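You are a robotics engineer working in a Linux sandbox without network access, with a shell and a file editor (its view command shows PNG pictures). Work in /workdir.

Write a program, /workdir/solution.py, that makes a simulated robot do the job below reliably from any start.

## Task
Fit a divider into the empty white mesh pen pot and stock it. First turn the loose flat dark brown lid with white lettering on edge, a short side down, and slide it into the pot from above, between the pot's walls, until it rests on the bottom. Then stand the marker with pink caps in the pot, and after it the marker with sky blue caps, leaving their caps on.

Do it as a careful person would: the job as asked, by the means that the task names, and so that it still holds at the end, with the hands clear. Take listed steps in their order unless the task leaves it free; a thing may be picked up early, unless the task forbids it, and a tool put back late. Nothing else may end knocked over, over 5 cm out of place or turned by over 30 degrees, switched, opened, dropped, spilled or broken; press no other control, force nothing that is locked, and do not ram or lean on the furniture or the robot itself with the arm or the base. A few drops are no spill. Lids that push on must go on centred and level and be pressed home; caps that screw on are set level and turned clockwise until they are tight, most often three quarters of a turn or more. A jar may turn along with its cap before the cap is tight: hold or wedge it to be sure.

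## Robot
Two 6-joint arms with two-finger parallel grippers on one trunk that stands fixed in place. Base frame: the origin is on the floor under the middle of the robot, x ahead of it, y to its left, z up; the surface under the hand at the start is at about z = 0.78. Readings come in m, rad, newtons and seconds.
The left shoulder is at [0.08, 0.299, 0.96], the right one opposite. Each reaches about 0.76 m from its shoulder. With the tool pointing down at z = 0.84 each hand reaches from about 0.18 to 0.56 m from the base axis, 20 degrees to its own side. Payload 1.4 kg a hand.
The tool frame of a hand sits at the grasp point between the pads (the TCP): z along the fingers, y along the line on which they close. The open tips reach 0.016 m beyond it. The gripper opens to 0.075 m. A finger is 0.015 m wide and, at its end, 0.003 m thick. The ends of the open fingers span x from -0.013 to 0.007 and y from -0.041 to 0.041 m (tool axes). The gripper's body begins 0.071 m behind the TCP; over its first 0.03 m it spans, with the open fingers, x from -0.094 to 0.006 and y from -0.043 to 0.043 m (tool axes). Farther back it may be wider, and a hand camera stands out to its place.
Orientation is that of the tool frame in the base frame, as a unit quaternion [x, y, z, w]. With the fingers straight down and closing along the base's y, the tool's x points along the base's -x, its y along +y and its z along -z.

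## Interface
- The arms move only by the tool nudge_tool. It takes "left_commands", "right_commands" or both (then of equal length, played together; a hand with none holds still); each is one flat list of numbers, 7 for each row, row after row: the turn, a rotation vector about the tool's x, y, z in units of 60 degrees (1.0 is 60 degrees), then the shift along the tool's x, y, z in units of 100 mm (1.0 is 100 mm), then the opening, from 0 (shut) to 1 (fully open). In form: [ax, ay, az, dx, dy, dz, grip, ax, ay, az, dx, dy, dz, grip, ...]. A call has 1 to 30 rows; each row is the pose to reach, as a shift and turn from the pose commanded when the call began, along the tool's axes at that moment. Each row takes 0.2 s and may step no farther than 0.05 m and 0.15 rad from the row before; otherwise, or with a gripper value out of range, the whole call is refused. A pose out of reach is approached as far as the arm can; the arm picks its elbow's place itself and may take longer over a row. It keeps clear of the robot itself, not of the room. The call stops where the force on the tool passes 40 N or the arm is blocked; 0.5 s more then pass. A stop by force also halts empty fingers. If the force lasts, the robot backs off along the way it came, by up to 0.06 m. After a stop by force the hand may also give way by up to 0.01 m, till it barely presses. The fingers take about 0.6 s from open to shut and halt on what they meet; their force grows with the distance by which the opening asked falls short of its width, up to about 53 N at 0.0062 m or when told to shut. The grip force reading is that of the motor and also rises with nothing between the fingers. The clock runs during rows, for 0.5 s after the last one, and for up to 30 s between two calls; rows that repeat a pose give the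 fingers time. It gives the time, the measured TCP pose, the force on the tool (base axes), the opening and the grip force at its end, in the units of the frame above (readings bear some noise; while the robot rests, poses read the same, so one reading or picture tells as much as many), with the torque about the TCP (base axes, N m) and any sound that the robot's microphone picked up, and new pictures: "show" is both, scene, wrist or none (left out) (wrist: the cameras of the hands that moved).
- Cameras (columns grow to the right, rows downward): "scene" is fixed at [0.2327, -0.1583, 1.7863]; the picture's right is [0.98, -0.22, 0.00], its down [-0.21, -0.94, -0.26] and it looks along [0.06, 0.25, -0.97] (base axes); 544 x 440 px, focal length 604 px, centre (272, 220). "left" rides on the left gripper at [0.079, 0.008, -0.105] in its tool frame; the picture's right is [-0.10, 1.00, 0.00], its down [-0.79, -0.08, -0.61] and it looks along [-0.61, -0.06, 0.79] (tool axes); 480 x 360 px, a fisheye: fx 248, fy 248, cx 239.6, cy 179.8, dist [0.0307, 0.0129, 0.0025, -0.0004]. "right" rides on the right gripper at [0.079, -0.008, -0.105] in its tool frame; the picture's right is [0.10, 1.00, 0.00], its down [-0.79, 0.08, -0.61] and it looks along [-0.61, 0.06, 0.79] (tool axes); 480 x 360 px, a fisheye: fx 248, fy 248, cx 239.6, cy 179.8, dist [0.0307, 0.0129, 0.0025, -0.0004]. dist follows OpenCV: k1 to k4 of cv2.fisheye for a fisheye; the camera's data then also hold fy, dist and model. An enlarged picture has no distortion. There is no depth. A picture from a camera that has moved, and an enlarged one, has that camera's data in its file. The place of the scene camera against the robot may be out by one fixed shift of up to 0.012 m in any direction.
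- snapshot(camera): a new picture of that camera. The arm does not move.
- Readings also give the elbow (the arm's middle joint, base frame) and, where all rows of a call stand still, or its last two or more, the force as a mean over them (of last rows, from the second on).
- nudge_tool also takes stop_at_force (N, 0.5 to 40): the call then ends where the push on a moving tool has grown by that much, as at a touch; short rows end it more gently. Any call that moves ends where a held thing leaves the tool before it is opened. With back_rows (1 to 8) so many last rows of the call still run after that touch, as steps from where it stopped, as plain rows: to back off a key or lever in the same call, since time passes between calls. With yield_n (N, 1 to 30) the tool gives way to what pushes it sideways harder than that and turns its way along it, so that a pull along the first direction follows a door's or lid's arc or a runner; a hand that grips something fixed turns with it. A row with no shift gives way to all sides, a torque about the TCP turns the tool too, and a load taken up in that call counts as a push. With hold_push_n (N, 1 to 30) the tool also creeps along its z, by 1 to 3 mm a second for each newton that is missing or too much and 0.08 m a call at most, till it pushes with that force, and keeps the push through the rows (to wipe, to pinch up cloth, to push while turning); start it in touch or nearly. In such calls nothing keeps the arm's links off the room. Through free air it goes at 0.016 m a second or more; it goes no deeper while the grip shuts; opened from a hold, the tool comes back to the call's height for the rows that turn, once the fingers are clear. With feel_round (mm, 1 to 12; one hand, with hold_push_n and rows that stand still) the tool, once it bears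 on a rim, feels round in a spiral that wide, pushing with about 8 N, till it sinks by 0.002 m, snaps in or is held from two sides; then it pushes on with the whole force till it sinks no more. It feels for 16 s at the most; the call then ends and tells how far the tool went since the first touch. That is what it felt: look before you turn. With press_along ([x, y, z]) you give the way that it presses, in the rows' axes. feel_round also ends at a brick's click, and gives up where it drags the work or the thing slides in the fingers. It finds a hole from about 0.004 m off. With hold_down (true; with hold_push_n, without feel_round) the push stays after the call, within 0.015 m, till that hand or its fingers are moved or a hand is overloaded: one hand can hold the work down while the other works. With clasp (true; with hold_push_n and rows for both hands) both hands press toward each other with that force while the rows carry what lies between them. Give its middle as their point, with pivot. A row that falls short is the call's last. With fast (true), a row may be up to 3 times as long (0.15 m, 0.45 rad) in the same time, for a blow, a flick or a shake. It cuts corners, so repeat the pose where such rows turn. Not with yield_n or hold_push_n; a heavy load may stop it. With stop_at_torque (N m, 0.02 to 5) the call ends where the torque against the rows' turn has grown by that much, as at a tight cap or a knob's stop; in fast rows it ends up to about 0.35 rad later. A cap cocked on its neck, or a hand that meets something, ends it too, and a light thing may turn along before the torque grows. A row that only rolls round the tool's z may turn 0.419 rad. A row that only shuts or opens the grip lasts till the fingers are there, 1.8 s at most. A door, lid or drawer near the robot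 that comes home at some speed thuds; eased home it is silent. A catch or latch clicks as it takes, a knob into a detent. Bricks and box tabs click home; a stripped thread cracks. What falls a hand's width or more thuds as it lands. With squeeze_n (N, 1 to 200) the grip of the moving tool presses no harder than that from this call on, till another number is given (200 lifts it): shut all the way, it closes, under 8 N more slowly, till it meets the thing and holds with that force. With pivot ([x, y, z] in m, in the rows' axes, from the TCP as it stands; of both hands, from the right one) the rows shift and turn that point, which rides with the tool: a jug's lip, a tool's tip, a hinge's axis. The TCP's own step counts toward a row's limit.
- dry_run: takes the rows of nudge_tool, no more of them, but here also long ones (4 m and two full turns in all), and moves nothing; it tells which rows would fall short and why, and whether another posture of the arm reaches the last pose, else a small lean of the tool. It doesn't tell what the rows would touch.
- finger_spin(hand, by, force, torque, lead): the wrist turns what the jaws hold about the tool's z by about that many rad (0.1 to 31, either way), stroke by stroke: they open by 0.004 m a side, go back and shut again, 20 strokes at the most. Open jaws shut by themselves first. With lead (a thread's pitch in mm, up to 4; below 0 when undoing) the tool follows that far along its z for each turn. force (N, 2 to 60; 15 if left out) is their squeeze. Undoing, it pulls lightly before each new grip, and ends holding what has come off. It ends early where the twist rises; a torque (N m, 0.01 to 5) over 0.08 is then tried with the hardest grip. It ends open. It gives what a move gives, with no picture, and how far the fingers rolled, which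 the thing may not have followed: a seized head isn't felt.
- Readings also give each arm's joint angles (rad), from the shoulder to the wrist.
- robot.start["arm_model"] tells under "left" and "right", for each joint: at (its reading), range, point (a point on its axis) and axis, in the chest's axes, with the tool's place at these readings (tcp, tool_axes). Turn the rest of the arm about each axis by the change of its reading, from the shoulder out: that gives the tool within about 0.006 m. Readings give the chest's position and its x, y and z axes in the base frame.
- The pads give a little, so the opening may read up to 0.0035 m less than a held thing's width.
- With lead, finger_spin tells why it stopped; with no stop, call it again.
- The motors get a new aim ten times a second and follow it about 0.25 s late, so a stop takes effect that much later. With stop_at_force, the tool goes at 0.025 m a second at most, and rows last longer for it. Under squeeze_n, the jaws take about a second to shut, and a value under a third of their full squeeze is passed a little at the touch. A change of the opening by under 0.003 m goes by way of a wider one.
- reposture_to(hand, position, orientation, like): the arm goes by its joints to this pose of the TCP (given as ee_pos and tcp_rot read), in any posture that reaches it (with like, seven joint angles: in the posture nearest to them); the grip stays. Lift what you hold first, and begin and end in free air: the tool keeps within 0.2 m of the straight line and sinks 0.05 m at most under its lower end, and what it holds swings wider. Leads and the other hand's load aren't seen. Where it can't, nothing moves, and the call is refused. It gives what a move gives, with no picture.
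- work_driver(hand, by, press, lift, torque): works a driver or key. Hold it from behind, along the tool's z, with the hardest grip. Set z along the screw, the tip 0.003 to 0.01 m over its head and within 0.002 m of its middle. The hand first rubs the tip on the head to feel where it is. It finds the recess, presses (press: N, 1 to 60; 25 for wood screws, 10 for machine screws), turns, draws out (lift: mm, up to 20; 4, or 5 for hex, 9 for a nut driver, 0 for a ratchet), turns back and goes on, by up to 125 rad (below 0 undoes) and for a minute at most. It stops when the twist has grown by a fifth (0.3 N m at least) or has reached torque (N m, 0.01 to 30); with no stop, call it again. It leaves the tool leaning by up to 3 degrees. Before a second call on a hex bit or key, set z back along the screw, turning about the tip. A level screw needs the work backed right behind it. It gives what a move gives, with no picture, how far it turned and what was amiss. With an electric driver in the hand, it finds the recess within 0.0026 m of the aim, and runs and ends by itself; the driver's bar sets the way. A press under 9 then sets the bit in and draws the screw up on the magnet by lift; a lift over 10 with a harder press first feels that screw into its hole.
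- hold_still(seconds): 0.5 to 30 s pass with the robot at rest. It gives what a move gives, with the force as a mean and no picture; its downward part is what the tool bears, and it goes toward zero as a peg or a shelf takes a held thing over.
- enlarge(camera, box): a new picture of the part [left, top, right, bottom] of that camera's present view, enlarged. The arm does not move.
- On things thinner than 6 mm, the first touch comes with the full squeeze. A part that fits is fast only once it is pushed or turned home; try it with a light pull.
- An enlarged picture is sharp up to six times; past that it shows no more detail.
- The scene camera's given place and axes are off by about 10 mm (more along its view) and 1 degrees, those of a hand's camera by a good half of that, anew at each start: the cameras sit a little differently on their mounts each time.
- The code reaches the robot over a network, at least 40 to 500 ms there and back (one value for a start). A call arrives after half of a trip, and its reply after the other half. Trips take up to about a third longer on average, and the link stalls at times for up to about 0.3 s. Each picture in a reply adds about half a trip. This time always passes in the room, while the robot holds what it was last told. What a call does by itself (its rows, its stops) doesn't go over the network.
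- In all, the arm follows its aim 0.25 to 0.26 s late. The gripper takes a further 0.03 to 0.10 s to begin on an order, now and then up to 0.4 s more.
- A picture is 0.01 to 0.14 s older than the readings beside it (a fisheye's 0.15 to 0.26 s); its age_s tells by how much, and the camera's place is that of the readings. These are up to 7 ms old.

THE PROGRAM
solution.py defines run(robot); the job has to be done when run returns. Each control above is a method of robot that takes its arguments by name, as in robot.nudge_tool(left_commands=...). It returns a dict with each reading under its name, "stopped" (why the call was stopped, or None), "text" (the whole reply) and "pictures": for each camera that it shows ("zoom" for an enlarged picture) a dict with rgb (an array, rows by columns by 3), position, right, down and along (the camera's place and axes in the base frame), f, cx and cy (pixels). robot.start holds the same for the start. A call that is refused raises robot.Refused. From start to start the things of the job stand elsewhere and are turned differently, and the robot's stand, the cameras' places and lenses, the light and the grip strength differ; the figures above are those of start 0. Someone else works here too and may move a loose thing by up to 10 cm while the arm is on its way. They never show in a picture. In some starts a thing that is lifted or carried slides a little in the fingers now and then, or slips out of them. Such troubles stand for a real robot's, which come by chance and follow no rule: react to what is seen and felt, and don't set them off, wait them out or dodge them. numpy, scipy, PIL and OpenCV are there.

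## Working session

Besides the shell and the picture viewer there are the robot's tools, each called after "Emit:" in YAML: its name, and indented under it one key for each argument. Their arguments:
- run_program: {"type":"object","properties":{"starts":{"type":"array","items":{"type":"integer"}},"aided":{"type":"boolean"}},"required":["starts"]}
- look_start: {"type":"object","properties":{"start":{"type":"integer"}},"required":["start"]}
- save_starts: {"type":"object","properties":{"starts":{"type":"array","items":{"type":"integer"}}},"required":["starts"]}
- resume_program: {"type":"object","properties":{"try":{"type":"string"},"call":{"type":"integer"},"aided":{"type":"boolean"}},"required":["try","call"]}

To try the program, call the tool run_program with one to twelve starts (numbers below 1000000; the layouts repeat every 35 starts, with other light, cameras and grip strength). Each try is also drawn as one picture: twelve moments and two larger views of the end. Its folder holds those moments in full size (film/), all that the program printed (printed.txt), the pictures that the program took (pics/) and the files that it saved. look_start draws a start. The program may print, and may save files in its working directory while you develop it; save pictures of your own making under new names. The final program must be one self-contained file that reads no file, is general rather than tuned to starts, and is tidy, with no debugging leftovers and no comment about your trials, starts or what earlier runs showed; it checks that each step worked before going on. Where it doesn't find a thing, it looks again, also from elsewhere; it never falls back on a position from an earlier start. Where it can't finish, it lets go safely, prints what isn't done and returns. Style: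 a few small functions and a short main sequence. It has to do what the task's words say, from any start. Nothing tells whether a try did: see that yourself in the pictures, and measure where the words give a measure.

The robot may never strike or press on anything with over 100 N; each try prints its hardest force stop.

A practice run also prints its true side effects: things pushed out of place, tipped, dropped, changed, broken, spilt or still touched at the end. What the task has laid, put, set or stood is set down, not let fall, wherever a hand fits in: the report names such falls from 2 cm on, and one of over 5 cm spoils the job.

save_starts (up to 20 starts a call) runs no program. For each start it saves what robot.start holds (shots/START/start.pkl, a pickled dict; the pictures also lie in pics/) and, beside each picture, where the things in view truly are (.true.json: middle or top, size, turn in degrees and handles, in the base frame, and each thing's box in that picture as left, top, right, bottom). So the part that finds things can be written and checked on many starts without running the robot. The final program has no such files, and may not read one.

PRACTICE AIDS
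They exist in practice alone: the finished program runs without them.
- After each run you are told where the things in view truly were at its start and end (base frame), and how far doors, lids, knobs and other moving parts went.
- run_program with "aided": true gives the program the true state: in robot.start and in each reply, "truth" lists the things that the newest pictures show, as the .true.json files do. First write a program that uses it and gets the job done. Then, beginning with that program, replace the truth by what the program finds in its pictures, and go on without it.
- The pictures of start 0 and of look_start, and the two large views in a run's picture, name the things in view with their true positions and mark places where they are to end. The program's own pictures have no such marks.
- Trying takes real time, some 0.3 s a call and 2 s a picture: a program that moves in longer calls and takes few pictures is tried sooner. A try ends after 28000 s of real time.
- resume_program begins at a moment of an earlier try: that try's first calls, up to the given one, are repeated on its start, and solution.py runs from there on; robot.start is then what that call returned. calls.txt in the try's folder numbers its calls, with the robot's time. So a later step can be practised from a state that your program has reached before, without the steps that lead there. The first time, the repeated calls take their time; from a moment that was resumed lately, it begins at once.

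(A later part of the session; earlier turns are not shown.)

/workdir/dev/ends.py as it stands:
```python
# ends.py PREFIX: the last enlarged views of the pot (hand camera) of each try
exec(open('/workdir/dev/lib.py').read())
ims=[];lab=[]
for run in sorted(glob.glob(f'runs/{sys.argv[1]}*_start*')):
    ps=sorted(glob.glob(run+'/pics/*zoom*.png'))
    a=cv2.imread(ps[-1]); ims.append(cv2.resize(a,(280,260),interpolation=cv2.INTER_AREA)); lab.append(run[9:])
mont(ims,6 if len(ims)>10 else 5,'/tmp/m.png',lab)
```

Emit:
run_program:
  starts: [1074,1075,1076,1077,1078,1079,1080,1081,1082,1083,1084,1085]

```text
start 1074: the program ran to its end; ended at 565 s after 201 calls; force stops 0; side effects: none; picture: runs/038_start1074/film.png
truly, at the start (base frame, m): brown ink pad lid middle [0.45, -0.15, 0.786], turned -90.0 degrees; pen pot top [0.505, 0.011, 0.784], turned -24.0 degrees; pink marker middle [0.42, 0.165, 0.787], turned 0.0 degrees; sky blue marker middle [0.51, 0.185, 0.787], turned 0.0 degrees; pink brush tip cap middle [0.42, 0.212, 0.787], turned 0.0 degrees; pink fine tip cap middle [0.42, 0.088, 0.787], turned 180.0 degrees; sky blue brush tip cap middle [0.51, 0.232, 0.787], turned 0.0 degrees; sky blue fine tip cap middle [0.51, 0.108, 0.787], turned 180.0 degrees; pen pot middle [0.505, 0.011, 0.829], turned -24.0 degrees; dark green fine tip cap middle [0.659, 0.272, 0.787], turned 54.0 degrees; dotted embossing plate middle [0.625, -0.525, 0.783], turned -88.0 degrees; green card strip middle [0.64, -0.36, 0.78]; dark green marker middle [0.721, 0.228, 0.787], turned -126.0 degrees; turtle card strip middle [0.692, 0.075, 0.784]; grid paper pad middle [0.696, 0.042, 0.782], turned -92.0 degrees; stamp scrubber middle [0.625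, 0.49, 0.786], turned -88.0 degrees
truly, at the end (base frame, m): brown ink pad lid middle [0.504, 0.008, 0.831], turned -148.0 degrees; pen pot top [0.506, 0.009, 0.784], turned -23.0 degrees; pink marker middle [0.527, -0.007, 0.872], turned -135.0 degrees; sky blue marker middle [0.501, -0.018, 0.876], turned -125.0 degrees; pencil middle [0.4, 0.65, 0.784], turned -90.0 degrees; pencil middle [0.45, 0.65, 0.784], turned -90.0 degrees; dotted embossing plate middle [0.625, -0.525, 0.783], turned -88.0 degrees
truly, parts that move: spray button slides from 0 (shut) to 6 (open) mm: -0 at the start, -0 to -0 on the way, -0 at the end; square punch ram slides from 0 (shut) to 8 (open) mm: -0 at the start, -0 to -0 on the way, -0 at the end
done

start 1075: the program ran to its end; ended at 635 s after 240 calls; force stops 0; side effects: none; picture: runs/038_start1075/film.png
truly, at the start (base frame, m): brown ink pad lid middle [0.4, -0.2, 0.786], turned -90.0 degrees; pen pot top [0.457, -0.063, 0.784], turned -101.0 degrees; pink marker middle [0.37, 0.115, 0.787], turned 0.0 degrees; sky blue marker middle [0.46, 0.135, 0.787], turned 0.0 degrees; pen pot middle [0.457, -0.063, 0.829], turned -101.0 degrees; pink brush tip cap middle [0.37, 0.162, 0.787], turned 0.0 degrees; pink fine tip cap middle [0.37, 0.038, 0.787], turned 180.0 degrees; sky blue brush tip cap middle [0.46, 0.182, 0.787], turned 0.0 degrees; sky blue fine tip cap middle [0.46, 0.058, 0.787], turned 180.0 degrees; light green marker middle [0.626, -0.096, 0.79], turned 157.0 degrees; white card panel middle [0.598, -0.295, 0.78]; dark green fine tip cap middle [0.609, 0.222, 0.787], turned 54.0 degrees; grid paper pad middle [0.646, -0.008, 0.782], turned -92.0 degrees;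 turtle card strip middle [0.642, 0.025, 0.784]; dark green marker middle [0.672, 0.178, 0.787], turned -126.0 degrees; green card strip middle [0.59, -0.41, 0.78]
truly, at the end (base frame, m): brown ink pad lid middle [0.459, -0.068, 0.831], turned -148.0 degrees; pen pot top [0.461, -0.067, 0.784], turned -102.0 degrees; pink marker middle [0.484, -0.083, 0.875], turned -125.0 degrees; sky blue marker middle [0.458, -0.094, 0.876], turned -131.0 degrees; pencil middle [0.35, 0.6, 0.784], turned -90.0 degrees; pencil middle [0.4, 0.6, 0.784], turned -90.0 degrees; dotted embossing plate middle [0.575, -0.575, 0.783], turned -88.0 degrees; stamp scrubber middle [0.575, 0.44, 0.786], turned -88.0 degrees; green card strip middle [0.59, -0.41, 0.78]; sky blue brush tip cap middle [0.469, -0.103, 0.92], turned -131.0 degrees
truly, parts that move: spray button slides from 0 (shut) to 6 (open) mm: -0 at the start, -0 to -0 on the way, -0 at the end; square punch ram slides from 0 (shut) to 8 (open) mm: -0 at the start, -0 to -0 on the way, -0 at the end
the lid slipped out of the fingers
the lid is not to be seen in the pot
done

start 1076: the program ran to its end; ended at 542 s after 204 calls; force stops 0; side effects: none; picture: runs/038_start1076/film.png
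truly, at the start (base frame, m): brown ink pad lid middle [0.35, -0.15, 0.786], turned -90.0 degrees; pen pot top [0.398, 0.007, 0.784], turned 43.0 degrees; pink marker middle [0.32, 0.165, 0.787], turned 0.0 degrees; sky blue marker middle [0.41, 0.185, 0.787], turned 0.0 degrees; pen pot middle [0.398, 0.007, 0.829], turned 43.0 degrees; pink brush tip cap middle [0.32, 0.212, 0.787], turned 0.0 degrees; pink fine tip cap middle [0.32, 0.088, 0.787], turned 180.0 degrees; sky blue brush tip cap middle [0.41, 0.232, 0.787], turned 0.0 degrees; sky blue fine tip cap middle [0.41, 0.108, 0.787], turned 180.0 degrees; light green marker middle [0.576, -0.046, 0.79], turned 157.0 degrees; white card panel middle [0.548, -0.245, 0.78]; grid paper pad middle [0.596, 0.042, 0.782], turned -92.0 degrees; dark green fine tip cap middle [0.559, 0.272, 0.787], turned 54.0 degrees; turtle card strip middle [0.592, 0.075, 0.784]; green card strip middle [0.54, -0.36, 0.78]; dark green marker middle [0.621, 0.228, 0.787], turned -126.0 degrees
truly, at the end (base frame, m): brown ink pad lid middle [0.398, 0.007, 0.831], turned -140.0 degrees; pen pot top [0.399, 0.009, 0.784], turned 44.0 degrees; pink marker middle [0.423, -0.006, 0.873], turned -129.0 degrees; sky blue marker middle [0.399, -0.019, 0.876], turned -137.0 degrees; pencil middle [0.3, 0.65, 0.784], turned -90.0 degrees; pencil middle [0.35, 0.65, 0.784], turned -90.0 degrees; dotted embossing plate middle [0.525, -0.525, 0.783], turned -88.0 degrees; stamp scrubber middle [0.525, 0.49, 0.786], turned -88.0 degrees; green card strip middle [0.54, -0.36, 0.78]; stamp cleaner spray middle [0.53, 0.625, 0.83], turned -90.0 degrees; white card panel middle [0.548, -0.245, 0.78]; dark green fine tip cap middle [0.559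, 0.272, 0.787], turned 54.0 degrees; sky blue brush tip cap middle [0.41, -0.028, 0.92], turned -137.0 degrees
truly, parts that move: spray button slides from 0 (shut) to 6 (open) mm: -0 at the start, -0 to -0 on the way, -0 at the end
done

start 1077: the program ran to its end; ended at 578 s after 202 calls; force stops 0; side effects: none; picture: runs/038_start1077/film.png
truly, at the start (base frame, m): brown ink pad lid middle [0.4, -0.15, 0.786], turned -90.0 degrees; pen pot top [0.42, 0.0, 0.784], turned 129.0 degrees; pink marker middle [0.37, 0.165, 0.787], turned 0.0 degrees; sky blue marker middle [0.46, 0.185, 0.787], turned 0.0 degrees; pink brush tip cap middle [0.37, 0.212, 0.787], turned 0.0 degrees; pink fine tip cap middle [0.37, 0.088, 0.787], turned 180.0 degrees; pen pot middle [0.42, 0.0, 0.829], turned 129.0 degrees; sky blue fine tip cap middle [0.46, 0.108, 0.787], turned 180.0 degrees; sky blue brush tip cap middle [0.46, 0.232, 0.787], turned 0.0 degrees; dotted embossing plate middle [0.575, -0.525, 0.783], turned -88.0 degrees; green card strip middle [0.59, -0.36, 0.78]; dark green fine tip cap middle [0.609, 0.272, 0.787], turned 54.0 degrees; turtle card strip middle [0.642, 0.075, 0.784]; grid paper pad middle [0.646, 0.042, 0.782], turned -92.0 degrees; white card panel middle [0.598, -0.245, 0.78]; dark green marker middle [0.671, 0.228, 0.787], turned -126.0 degrees
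truly, at the end (base frame, m): brown ink pad lid middle [0.42, -0.002, 0.831], turned -141.0 degrees; pen pot top [0.421, -0.001, 0.784], turned 129.0 degrees; pink marker middle [0.445, -0.016, 0.875], turned -129.0 degrees; sky blue marker middle [0.42, -0.028, 0.876], turned -132.0 degrees; stamp scrubber middle [0.575, 0.49, 0.786], turned -88.0 degrees; dotted embossing plate middle [0.575, -0.525, 0.783], turned -88.0 degrees; green card strip middle [0.59, -0.36, 0.78]; sky blue brush tip cap middle [0.431, -0.037, 0.921], turned -132.0 degrees
truly, parts that move: spray button slides from 0 (shut) to 6 (open) mm: -0 at the start, -0 to -0 on the way, -0 at the end; square punch ram slides from 0 (shut) to 8 (open) mm: -0 at the start, -0 to -0 on the way, -0 at the end
done

start 1078: the program ran to its end; ended at 544 s after 207 calls; force stops 0; side effects: none; picture: runs/038_start1078/film.png
truly, at the start (base frame, m): brown ink pad lid middle [0.4, -0.15, 0.786], turned -90.0 degrees; pen pot top [0.464, -0.003, 0.784], turned -160.0 degrees; pink marker middle [0.37, 0.165, 0.787], turned 0.0 degrees; sky blue marker middle [0.46, 0.185, 0.787], turned 0.0 degrees; pink brush tip cap middle [0.37, 0.212, 0.787], turned 0.0 degrees; pink fine tip cap middle [0.37, 0.088, 0.787], turned 180.0 degrees; sky blue brush tip cap middle [0.46, 0.232, 0.787], turned 0.0 degrees; sky blue fine tip cap middle [0.46, 0.108, 0.787], turned 180.0 degrees; pen pot middle [0.464, -0.003, 0.829], turned -160.0 degrees; dotted embossing plate middle [0.575, -0.525, 0.783], turned -88.0 degrees; green card strip middle [0.59, -0.36, 0.78]; dark green fine tip cap middle [0.609, 0.272, 0.787], turned 54.0 degrees; white card panel middle [0.598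, -0.245, 0.78]; turtle card strip middle [0.642, 0.075, 0.784]
truly, at the end (base frame, m): brown ink pad lid middle [0.464, -0.005, 0.831], turned -145.0 degrees; pen pot top [0.465, -0.005, 0.784], turned -159.0 degrees; pink marker middle [0.488, -0.021, 0.875], turned -128.0 degrees; sky blue marker middle [0.463, -0.032, 0.876], turned -129.0 degrees; pencil middle [0.35, 0.65, 0.784], turned -90.0 degrees; pencil middle [0.4, 0.65, 0.784], turned -90.0 degrees; stamp scrubber middle [0.575, 0.49, 0.786], turned -88.0 degrees; dotted embossing plate middle [0.575, -0.525, 0.783], turned -88.0 degrees; green card strip middle [0.59, -0.36, 0.78]; stamp cleaner spray middle [0.58, 0.625, 0.83], turned -90.0 degrees
truly, parts that move: spray button slides from 0 (shut) to 6 (open) mm: -0 at the start, -0 to -0 on the way, -0 at the end; square punch ram slides from 0 (shut) to 8 (open) mm: -0 at the start, -0 to -0 on the way, -0 at the end
done

start 1079: the program ran to its end; ended at 612 s after 220 calls; force stops 0; side effects: none; picture: runs/038_start1079/film.png
truly, at the start (base frame, m): brown ink pad lid middle [0.45, -0.2, 0.786], turned -90.0 degrees; pen pot top [0.466, -0.065, 0.784], turned 17.0 degrees; pink marker middle [0.42, 0.115, 0.787], turned 0.0 degrees; sky blue marker middle [0.51, 0.135, 0.787], turned 0.0 degrees; pink brush tip cap middle [0.42, 0.162, 0.787], turned 0.0 degrees; pink fine tip cap middle [0.42, 0.038, 0.787], turned 180.0 degrees; sky blue brush tip cap middle [0.51, 0.182, 0.787], turned 0.0 degrees; sky blue fine tip cap middle [0.51, 0.058, 0.787], turned 180.0 degrees; pen pot middle [0.466, -0.065, 0.829], turned 17.0 degrees; dark green fine tip cap middle [0.659, 0.222, 0.787],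 turned 54.0 degrees; dotted embossing plate middle [0.625, -0.575, 0.783], turned -88.0 degrees; green card strip middle [0.64, -0.41, 0.78]; turtle card strip middle [0.692, 0.025, 0.784]
truly, at the end (base frame, m): brown ink pad lid middle [0.467, -0.067, 0.831], turned -149.0 degrees; pen pot top [0.468, -0.067, 0.784], turned 16.0 degrees; pink marker middle [0.49, -0.082, 0.872], turned -128.0 degrees; sky blue marker middle [0.465, -0.094, 0.875], turned -137.0 degrees; sky blue brush tip cap middle [0.476, -0.105, 0.92], turned -137.0 degrees; pink brush tip cap middle [0.497, -0.102, 0.914], turned -128.0 degrees; stamp scrubber middle [0.625, 0.44, 0.786], turned -88.0 degrees
truly, parts that move: spray button slides from 0 (shut) to 6 (open) mm: -0 at the start, -0 to -0 on the way, -0 at the end; square punch ram slides from 0 (shut) to 8 (open) mm: -0 at the start, -0 to -0 on the way, -0 at the end; square punch lever turns from 0 (shut) to 20 (open) degrees: -0 at the start, -0 to -0 on the way, -0 at the end
done

start 1080: the program ran to its end; ended at 603 s after 210 calls; force stops 0; side effects: none; picture: runs/038_start1080/film.png
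truly, at the start (base frame, m): brown ink pad lid middle [0.4, -0.15, 0.786], turned -90.0 degrees; pen pot top [0.424, -0.011, 0.784], turned 38.0 degrees; pink marker middle [0.37, 0.165, 0.787], turned 0.0 degrees; sky blue marker middle [0.46, 0.185, 0.787], turned 0.0 degrees; pen pot middle [0.424, -0.011, 0.829], turned 38.0 degrees; pink brush tip cap middle [0.37, 0.212, 0.787], turned 0.0 degrees; pink fine tip cap middle [0.37, 0.088, 0.787], turned 180.0 degrees; sky blue brush tip cap middle [0.46, 0.232, 0.787], turned 0.0 degrees; sky blue fine tip cap middle [0.46, 0.108, 0.787], turned 180.0 degrees; light green marker middle [0.626, -0.046, 0.79], turned 157.0 degrees; white card panel middle [0.598, -0.245, 0.78]; grid paper pad middle [0.646, 0.042, 0.782], turned -92.0 degrees; dark green fine tip cap middle [0.609, 0.272, 0.787], turned 54.0 degrees; turtle card strip middle [0.642, 0.075, 0.784]; green card strip middle [0.59, -0.36, 0.78]; dark green marker middle [0.671, 0.228, 0.787], turned -126.0 degrees
truly, at the end (base frame, m): brown ink pad lid middle [0.427, -0.015, 0.831], turned -141.0 degrees; pen pot top [0.429, -0.014, 0.784], turned 39.0 degrees; pink marker middle [0.453, -0.027, 0.874], turned -130.0 degrees; sky blue marker middle [0.429, -0.041, 0.876], turned -131.0 degrees; pencil middle [0.35, 0.65, 0.784], turned -90.0 degrees; pencil middle [0.4, 0.65, 0.784], turned -90.0 degrees; dotted embossing plate middle [0.575, -0.525, 0.783], turned -88.0 degrees; stamp scrubber middle [0.575, 0.49, 0.786], turned -88.0 degrees; green card strip middle [0.59, -0.36, 0.78]; sky blue brush tip cap middle [0.44, -0.05, 0.92], turned -131.0 degrees
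truly, parts that move: spray button slides from 0 (shut) to 6 (open) mm: -0 at the start, -0 to -0 on the way, -0 at the end; square punch ram slides from 0 (shut) to 8 (open) mm: -0 at the start, -0 to -0 on the way, -0 at the end
done

start 1081: the program ran to its end; ended at 564 s after 207 calls; force stops 0; side effects: none; picture: runs/038_start1081/film.png
truly, at the start (base frame, m): brown ink pad lid middle [0.4, -0.15, 0.786], turned -90.0 degrees; pen pot top [0.416, -0.019, 0.784], turned 106.0 degrees; pink marker middle [0.37, 0.165, 0.787], turned 0.0 degrees; sky blue marker middle [0.46, 0.185, 0.787], turned 0.0 degrees; pink brush tip cap middle [0.37, 0.212, 0.787], turned 0.0 degrees; pen pot middle [0.416, -0.019, 0.829], turned 106.0 degrees; sky blue brush tip cap middle [0.46, 0.232, 0.787], turned 0.0 degrees; pink fine tip cap middle [0.37, 0.088, 0.787], turned 180.0 degrees; sky blue fine tip cap middle [0.46, 0.108, 0.787], turned 180.0 degrees; dark green fine tip cap middle [0.609, 0.272, 0.787], turned 54.0 degrees; white card panel middle [0.598, -0.245, 0.78]; light green marker middle [0.626, -0.046, 0.79], turned 157.0 degrees; dark green marker middle [0.672, 0.228, 0.787], turned -126.0 degrees; turtle card strip middle [0.642, 0.075, 0.784]; green card strip middle [0.59, -0.36, 0.78]; stamp scrubber middle [0.575, 0.49, 0.786], turned -88.0 degrees
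truly, at the end (base frame, m): brown ink pad lid middle [0.418, -0.024, 0.831], turned -145.0 degrees; pen pot top [0.419, -0.022, 0.784], turned 105.0 degrees; pink marker middle [0.442, -0.039, 0.874], turned -127.0 degrees; sky blue marker middle [0.416, -0.049, 0.876], turned -136.0 degrees; dotted embossing plate middle [0.575, -0.525, 0.783], turned -88.0 degrees; green card strip middle [0.59, -0.36, 0.78]; sky blue brush tip cap middle [0.427, -0.059, 0.92], turned -136.0 degrees; pink brush tip cap middle [0.447, -0.056, 0.917], turned -127.0 degrees; dark green fine tip cap middle [0.609, 0.272, 0.787], turned 54.0 degrees
truly, parts that move: spray button slides from 0 (shut) to 6 (open) mm: -0 at the start, -0 to -0 on the way, -0 at the end; square punch ram slides from 0 (shut) to 8 (open) mm: -0 at the start, -0 to -0 on the way, -0 at the end
done

start 1082: the program ran to its end; ended at 586 s after 206 calls; force stops 0; side effects: none; picture: runs/038_start1082/film.png
truly, at the start (base frame, m): brown ink pad lid middle [0.45, -0.1, 0.786], turned -90.0 degrees; pen pot top [0.481, 0.041, 0.784], turned 36.0 degrees; pink marker middle [0.42, 0.215, 0.787], turned 0.0 degrees; sky blue marker middle [0.51, 0.235, 0.787], turned 0.0 degrees; pink brush tip cap middle [0.42, 0.262, 0.787], turned 0.0 degrees; pink fine tip cap middle [0.42, 0.138, 0.787], turned 180.0 degrees; sky blue brush tip cap middle [0.51, 0.282, 0.787], turned 0.0 degrees; sky blue fine tip cap middle [0.51, 0.158, 0.787], turned 180.0 degrees; pen pot middle [0.481, 0.041, 0.829], turned 36.0 degrees; dark green fine tip cap middle [0.659, 0.322, 0.787], turned 54.0 degrees; dotted embossing plate middle [0.625, -0.475, 0.783], turned -88.0 degrees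; turtle card strip middle [0.692, 0.125, 0.784]; green card strip middle [0.64, -0.31, 0.78]; dark green marker middle [0.721, 0.278, 0.787], turned -126.0 degrees; grid paper pad middle [0.696, 0.092, 0.782], turned -92.0 degrees
truly, at the end (base frame, m): brown ink pad lid middle [0.482, 0.039, 0.831], turned 34.0 degrees; pen pot top [0.482, 0.038, 0.784], turned 35.0 degrees; pink marker middle [0.507, 0.027, 0.874], turned -126.0 degrees; sky blue marker middle [0.484, 0.011, 0.874], turned -124.0 degrees; pencil middle [0.4, 0.7, 0.784], turned -90.0 degrees; pencil middle [0.45, 0.7, 0.784], turned -90.0 degrees
truly, parts that move: square punch lever turns from 0 (shut) to 20 (open) degrees: -0 at the start, -0 to -0 on the way, -0 at the end; square punch ram slides from 0 (shut) to 8 (open) mm: -0 at the start, -0 to -0 on the way, -0 at the end
done

start 1083: the program ran to its end; ended at 584 s after 198 calls; force stops 0; side effects: none; picture: runs/038_start1083/film.png
truly, at the start (base frame, m): brown ink pad lid middle [0.4, -0.2, 0.786], turned -90.0 degrees; pen pot top [0.428, -0.049, 0.784], turned 66.0 degrees; pink marker middle [0.37, 0.115, 0.787], turned 0.0 degrees; sky blue marker middle [0.46, 0.135, 0.787], turned 0.0 degrees; pink brush tip cap middle [0.37, 0.162, 0.787], turned 0.0 degrees; pink fine tip cap middle [0.37, 0.038, 0.787], turned 180.0 degrees; sky blue brush tip cap middle [0.46, 0.182, 0.787], turned 0.0 degrees; sky blue fine tip cap middle [0.46, 0.058, 0.787], turned 180.0 degrees; pen pot middle [0.428, -0.049, 0.829], turned 66.0 degrees; dark green fine tip cap middle [0.609, 0.222, 0.787], turned 54.0 degrees; dark green marker middle [0.672, 0.178, 0.787], turned -126.0 degrees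; green card strip middle [0.59, -0.41, 0.78]; dotted embossing plate middle [0.575, -0.575, 0.783], turned -88.0 degrees; turtle card strip middle [0.642, 0.025, 0.784]; grid paper pad middle [0.646, -0.008, 0.782], turned -92.0 degrees; stamp scrubber middle [0.575, 0.44, 0.786], turned -88.0 degrees
truly, at the end (base frame, m): brown ink pad lid middle [0.428, -0.05, 0.831], turned -146.0 degrees; pen pot top [0.429, -0.049, 0.784], turned 65.0 degrees; pink marker middle [0.451, -0.065, 0.873], turned -136.0 degrees; sky blue marker middle [0.426, -0.076, 0.876], turned -138.0 degrees; sky blue brush tip cap middle [0.437, -0.086, 0.92], turned -138.0 degrees; pink brush tip cap middle [0.456, -0.084, 0.915], turned -136.0 degrees; stamp scrubber middle [0.575, 0.44, 0.786], turned -88.0 degrees; green card strip middle [0.59, -0.41, 0.78]; dotted embossing plate middle [0.575, -0.575, 0.783], turned -88.0 degrees; white card panel middle [0.598, -0.295, 0.78]
truly, parts that move: spray button slides from 0 (shut) to 6 (open) mm: -0 at the start, -0 to -0 on the way, -0 at the end; square punch ram slides from 0 (shut) to 8 (open) mm: -0 at the start, -0 to -0 on the way, -0 at the end
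done

start 1084: the program ran to its end; ended at 548 s after 207 calls; force stops 0; side effects: none; picture: runs/038_start1084/film.png
truly, at the start (base frame, m): brown ink pad lid middle [0.4, -0.1, 0.786], turned -90.0 degrees; pen pot top [0.438, 0.04, 0.784], turned -110.0 degrees; pink marker middle [0.37, 0.215, 0.787], turned 0.0 degrees; sky blue marker middle [0.46, 0.235, 0.787], turned 0.0 degrees; pink brush tip cap middle [0.37, 0.262, 0.787], turned 0.0 degrees; pink fine tip cap middle [0.37, 0.138, 0.787], turned 180.0 degrees; sky blue brush tip cap middle [0.46, 0.282, 0.787], turned 0.0 degrees; sky blue fine tip cap middle [0.46, 0.158, 0.787], turned 180.0 degrees; pen pot middle [0.438, 0.04, 0.829], turned -110.0 degrees; dotted embossing plate middle [0.575, -0.475, 0.783], turned -88.0 degrees; dark green fine tip cap middle [0.609, 0.322, 0.787], turned 54.0 degrees; green card strip middle [0.59, -0.31, 0.78]; turtle card strip middle [0.642, 0.125, 0.784]; dark green marker middle [0.671, 0.278, 0.787], turned -126.0 degrees; grid paper pad middle [0.646, 0.092, 0.782], turned -92.0 degrees; light green marker middle [0.626, 0.004, 0.79], turned 157.0 degrees
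truly, at the end (base frame, m): brown ink pad lid middle [0.437, 0.036, 0.831], turned -141.0 degrees; pen pot top [0.439, 0.037, 0.784], turned -111.0 degrees; pink marker middle [0.461, 0.025, 0.871], turned -132.0 degrees; sky blue marker middle [0.438, 0.01, 0.876], turned -128.0 degrees; stamp scrubber middle [0.575, 0.54, 0.786], turned -88.0 degrees; dotted embossing plate middle [0.575, -0.475, 0.783], turned -88.0 degrees
truly, parts that move: spray button slides from 0 (shut) to 6 (open) mm: -0 at the start, -0 to -0 on the way, -0 at the end; square punch ram slides from 0 (shut) to 8 (open) mm: -0 at the start, -0 to -0 on the way, -0 at the end
done

start 1085: the program ran to its end; ended at 574 s after 212 calls; force stops 0; side effects: none; picture: runs/038_start1085/film.png
truly, at the start (base frame, m): brown ink pad lid middle [0.4, -0.1, 0.786], turned -90.0 degrees; pen pot top [0.421, 0.044, 0.784], turned 61.0 degrees; pink marker middle [0.37, 0.215, 0.787], turned 0.0 degrees; sky blue marker middle [0.46, 0.235, 0.787], turned 0.0 degrees; pink brush tip cap middle [0.37, 0.262, 0.787], turned 0.0 degrees; pink fine tip cap middle [0.37, 0.138, 0.787], turned 180.0 degrees; sky blue brush tip cap middle [0.46, 0.282, 0.787], turned 0.0 degrees; sky blue fine tip cap middle [0.46, 0.158, 0.787], turned 180.0 degrees; pen pot middle [0.421, 0.044, 0.829], turned 61.0 degrees; dotted embossing plate middle [0.575, -0.475, 0.783], turned -88.0 degrees; dark green fine tip cap middle [0.609, 0.322, 0.787], turned 54.0 degrees; green card strip middle [0.59, -0.31, 0.78]; turtle card strip middle [0.642, 0.125, 0.784]; dark green marker middle [0.672, 0.278, 0.787], turned -126.0 degrees; grid paper pad middle [0.646, 0.092, 0.782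], turned -92.0 degrees; light green marker middle [0.626, 0.004, 0.79], turned 157.0 degrees
truly, at the end (base frame, m): brown ink pad lid middle [0.42, 0.041, 0.831], turned -134.0 degrees; pen pot top [0.423, 0.043, 0.784], turned 61.0 degrees; pink marker middle [0.446, 0.029, 0.873], turned -136.0 degrees; sky blue marker middle [0.423, 0.015, 0.876], turned -124.0 degrees; dotted embossing plate middle [0.575, -0.475, 0.783], turned -88.0 degrees; stamp scrubber middle [0.575, 0.54, 0.786], turned -88.0 degrees; dark green fine tip cap middle [0.609, 0.322, 0.787], turned 54.0 degrees; green card strip middle [0.59, -0.31, 0.78]
truly, parts that move: spray button slides from 0 (shut) to 6 (open) mm: -0 at the start, -0 to -0 on the way, -0 at the end; square punch ram slides from 0 (shut) to 8 (open) mm: -0 at the start, -0 to -0 on the way, -0 at the end
done
```

```bash
cd /workdir && python dev/ends.py 038 && grep -n -i -E 'stopp|left the tool|thud' runs/038_start1075/calls.txt | cut -c1-200 | head -5; cat runs/038_start1075/printed.txt | head
```

```text
the lid slipped out of the fingers
the lid is not to be seen in the pot
done
```

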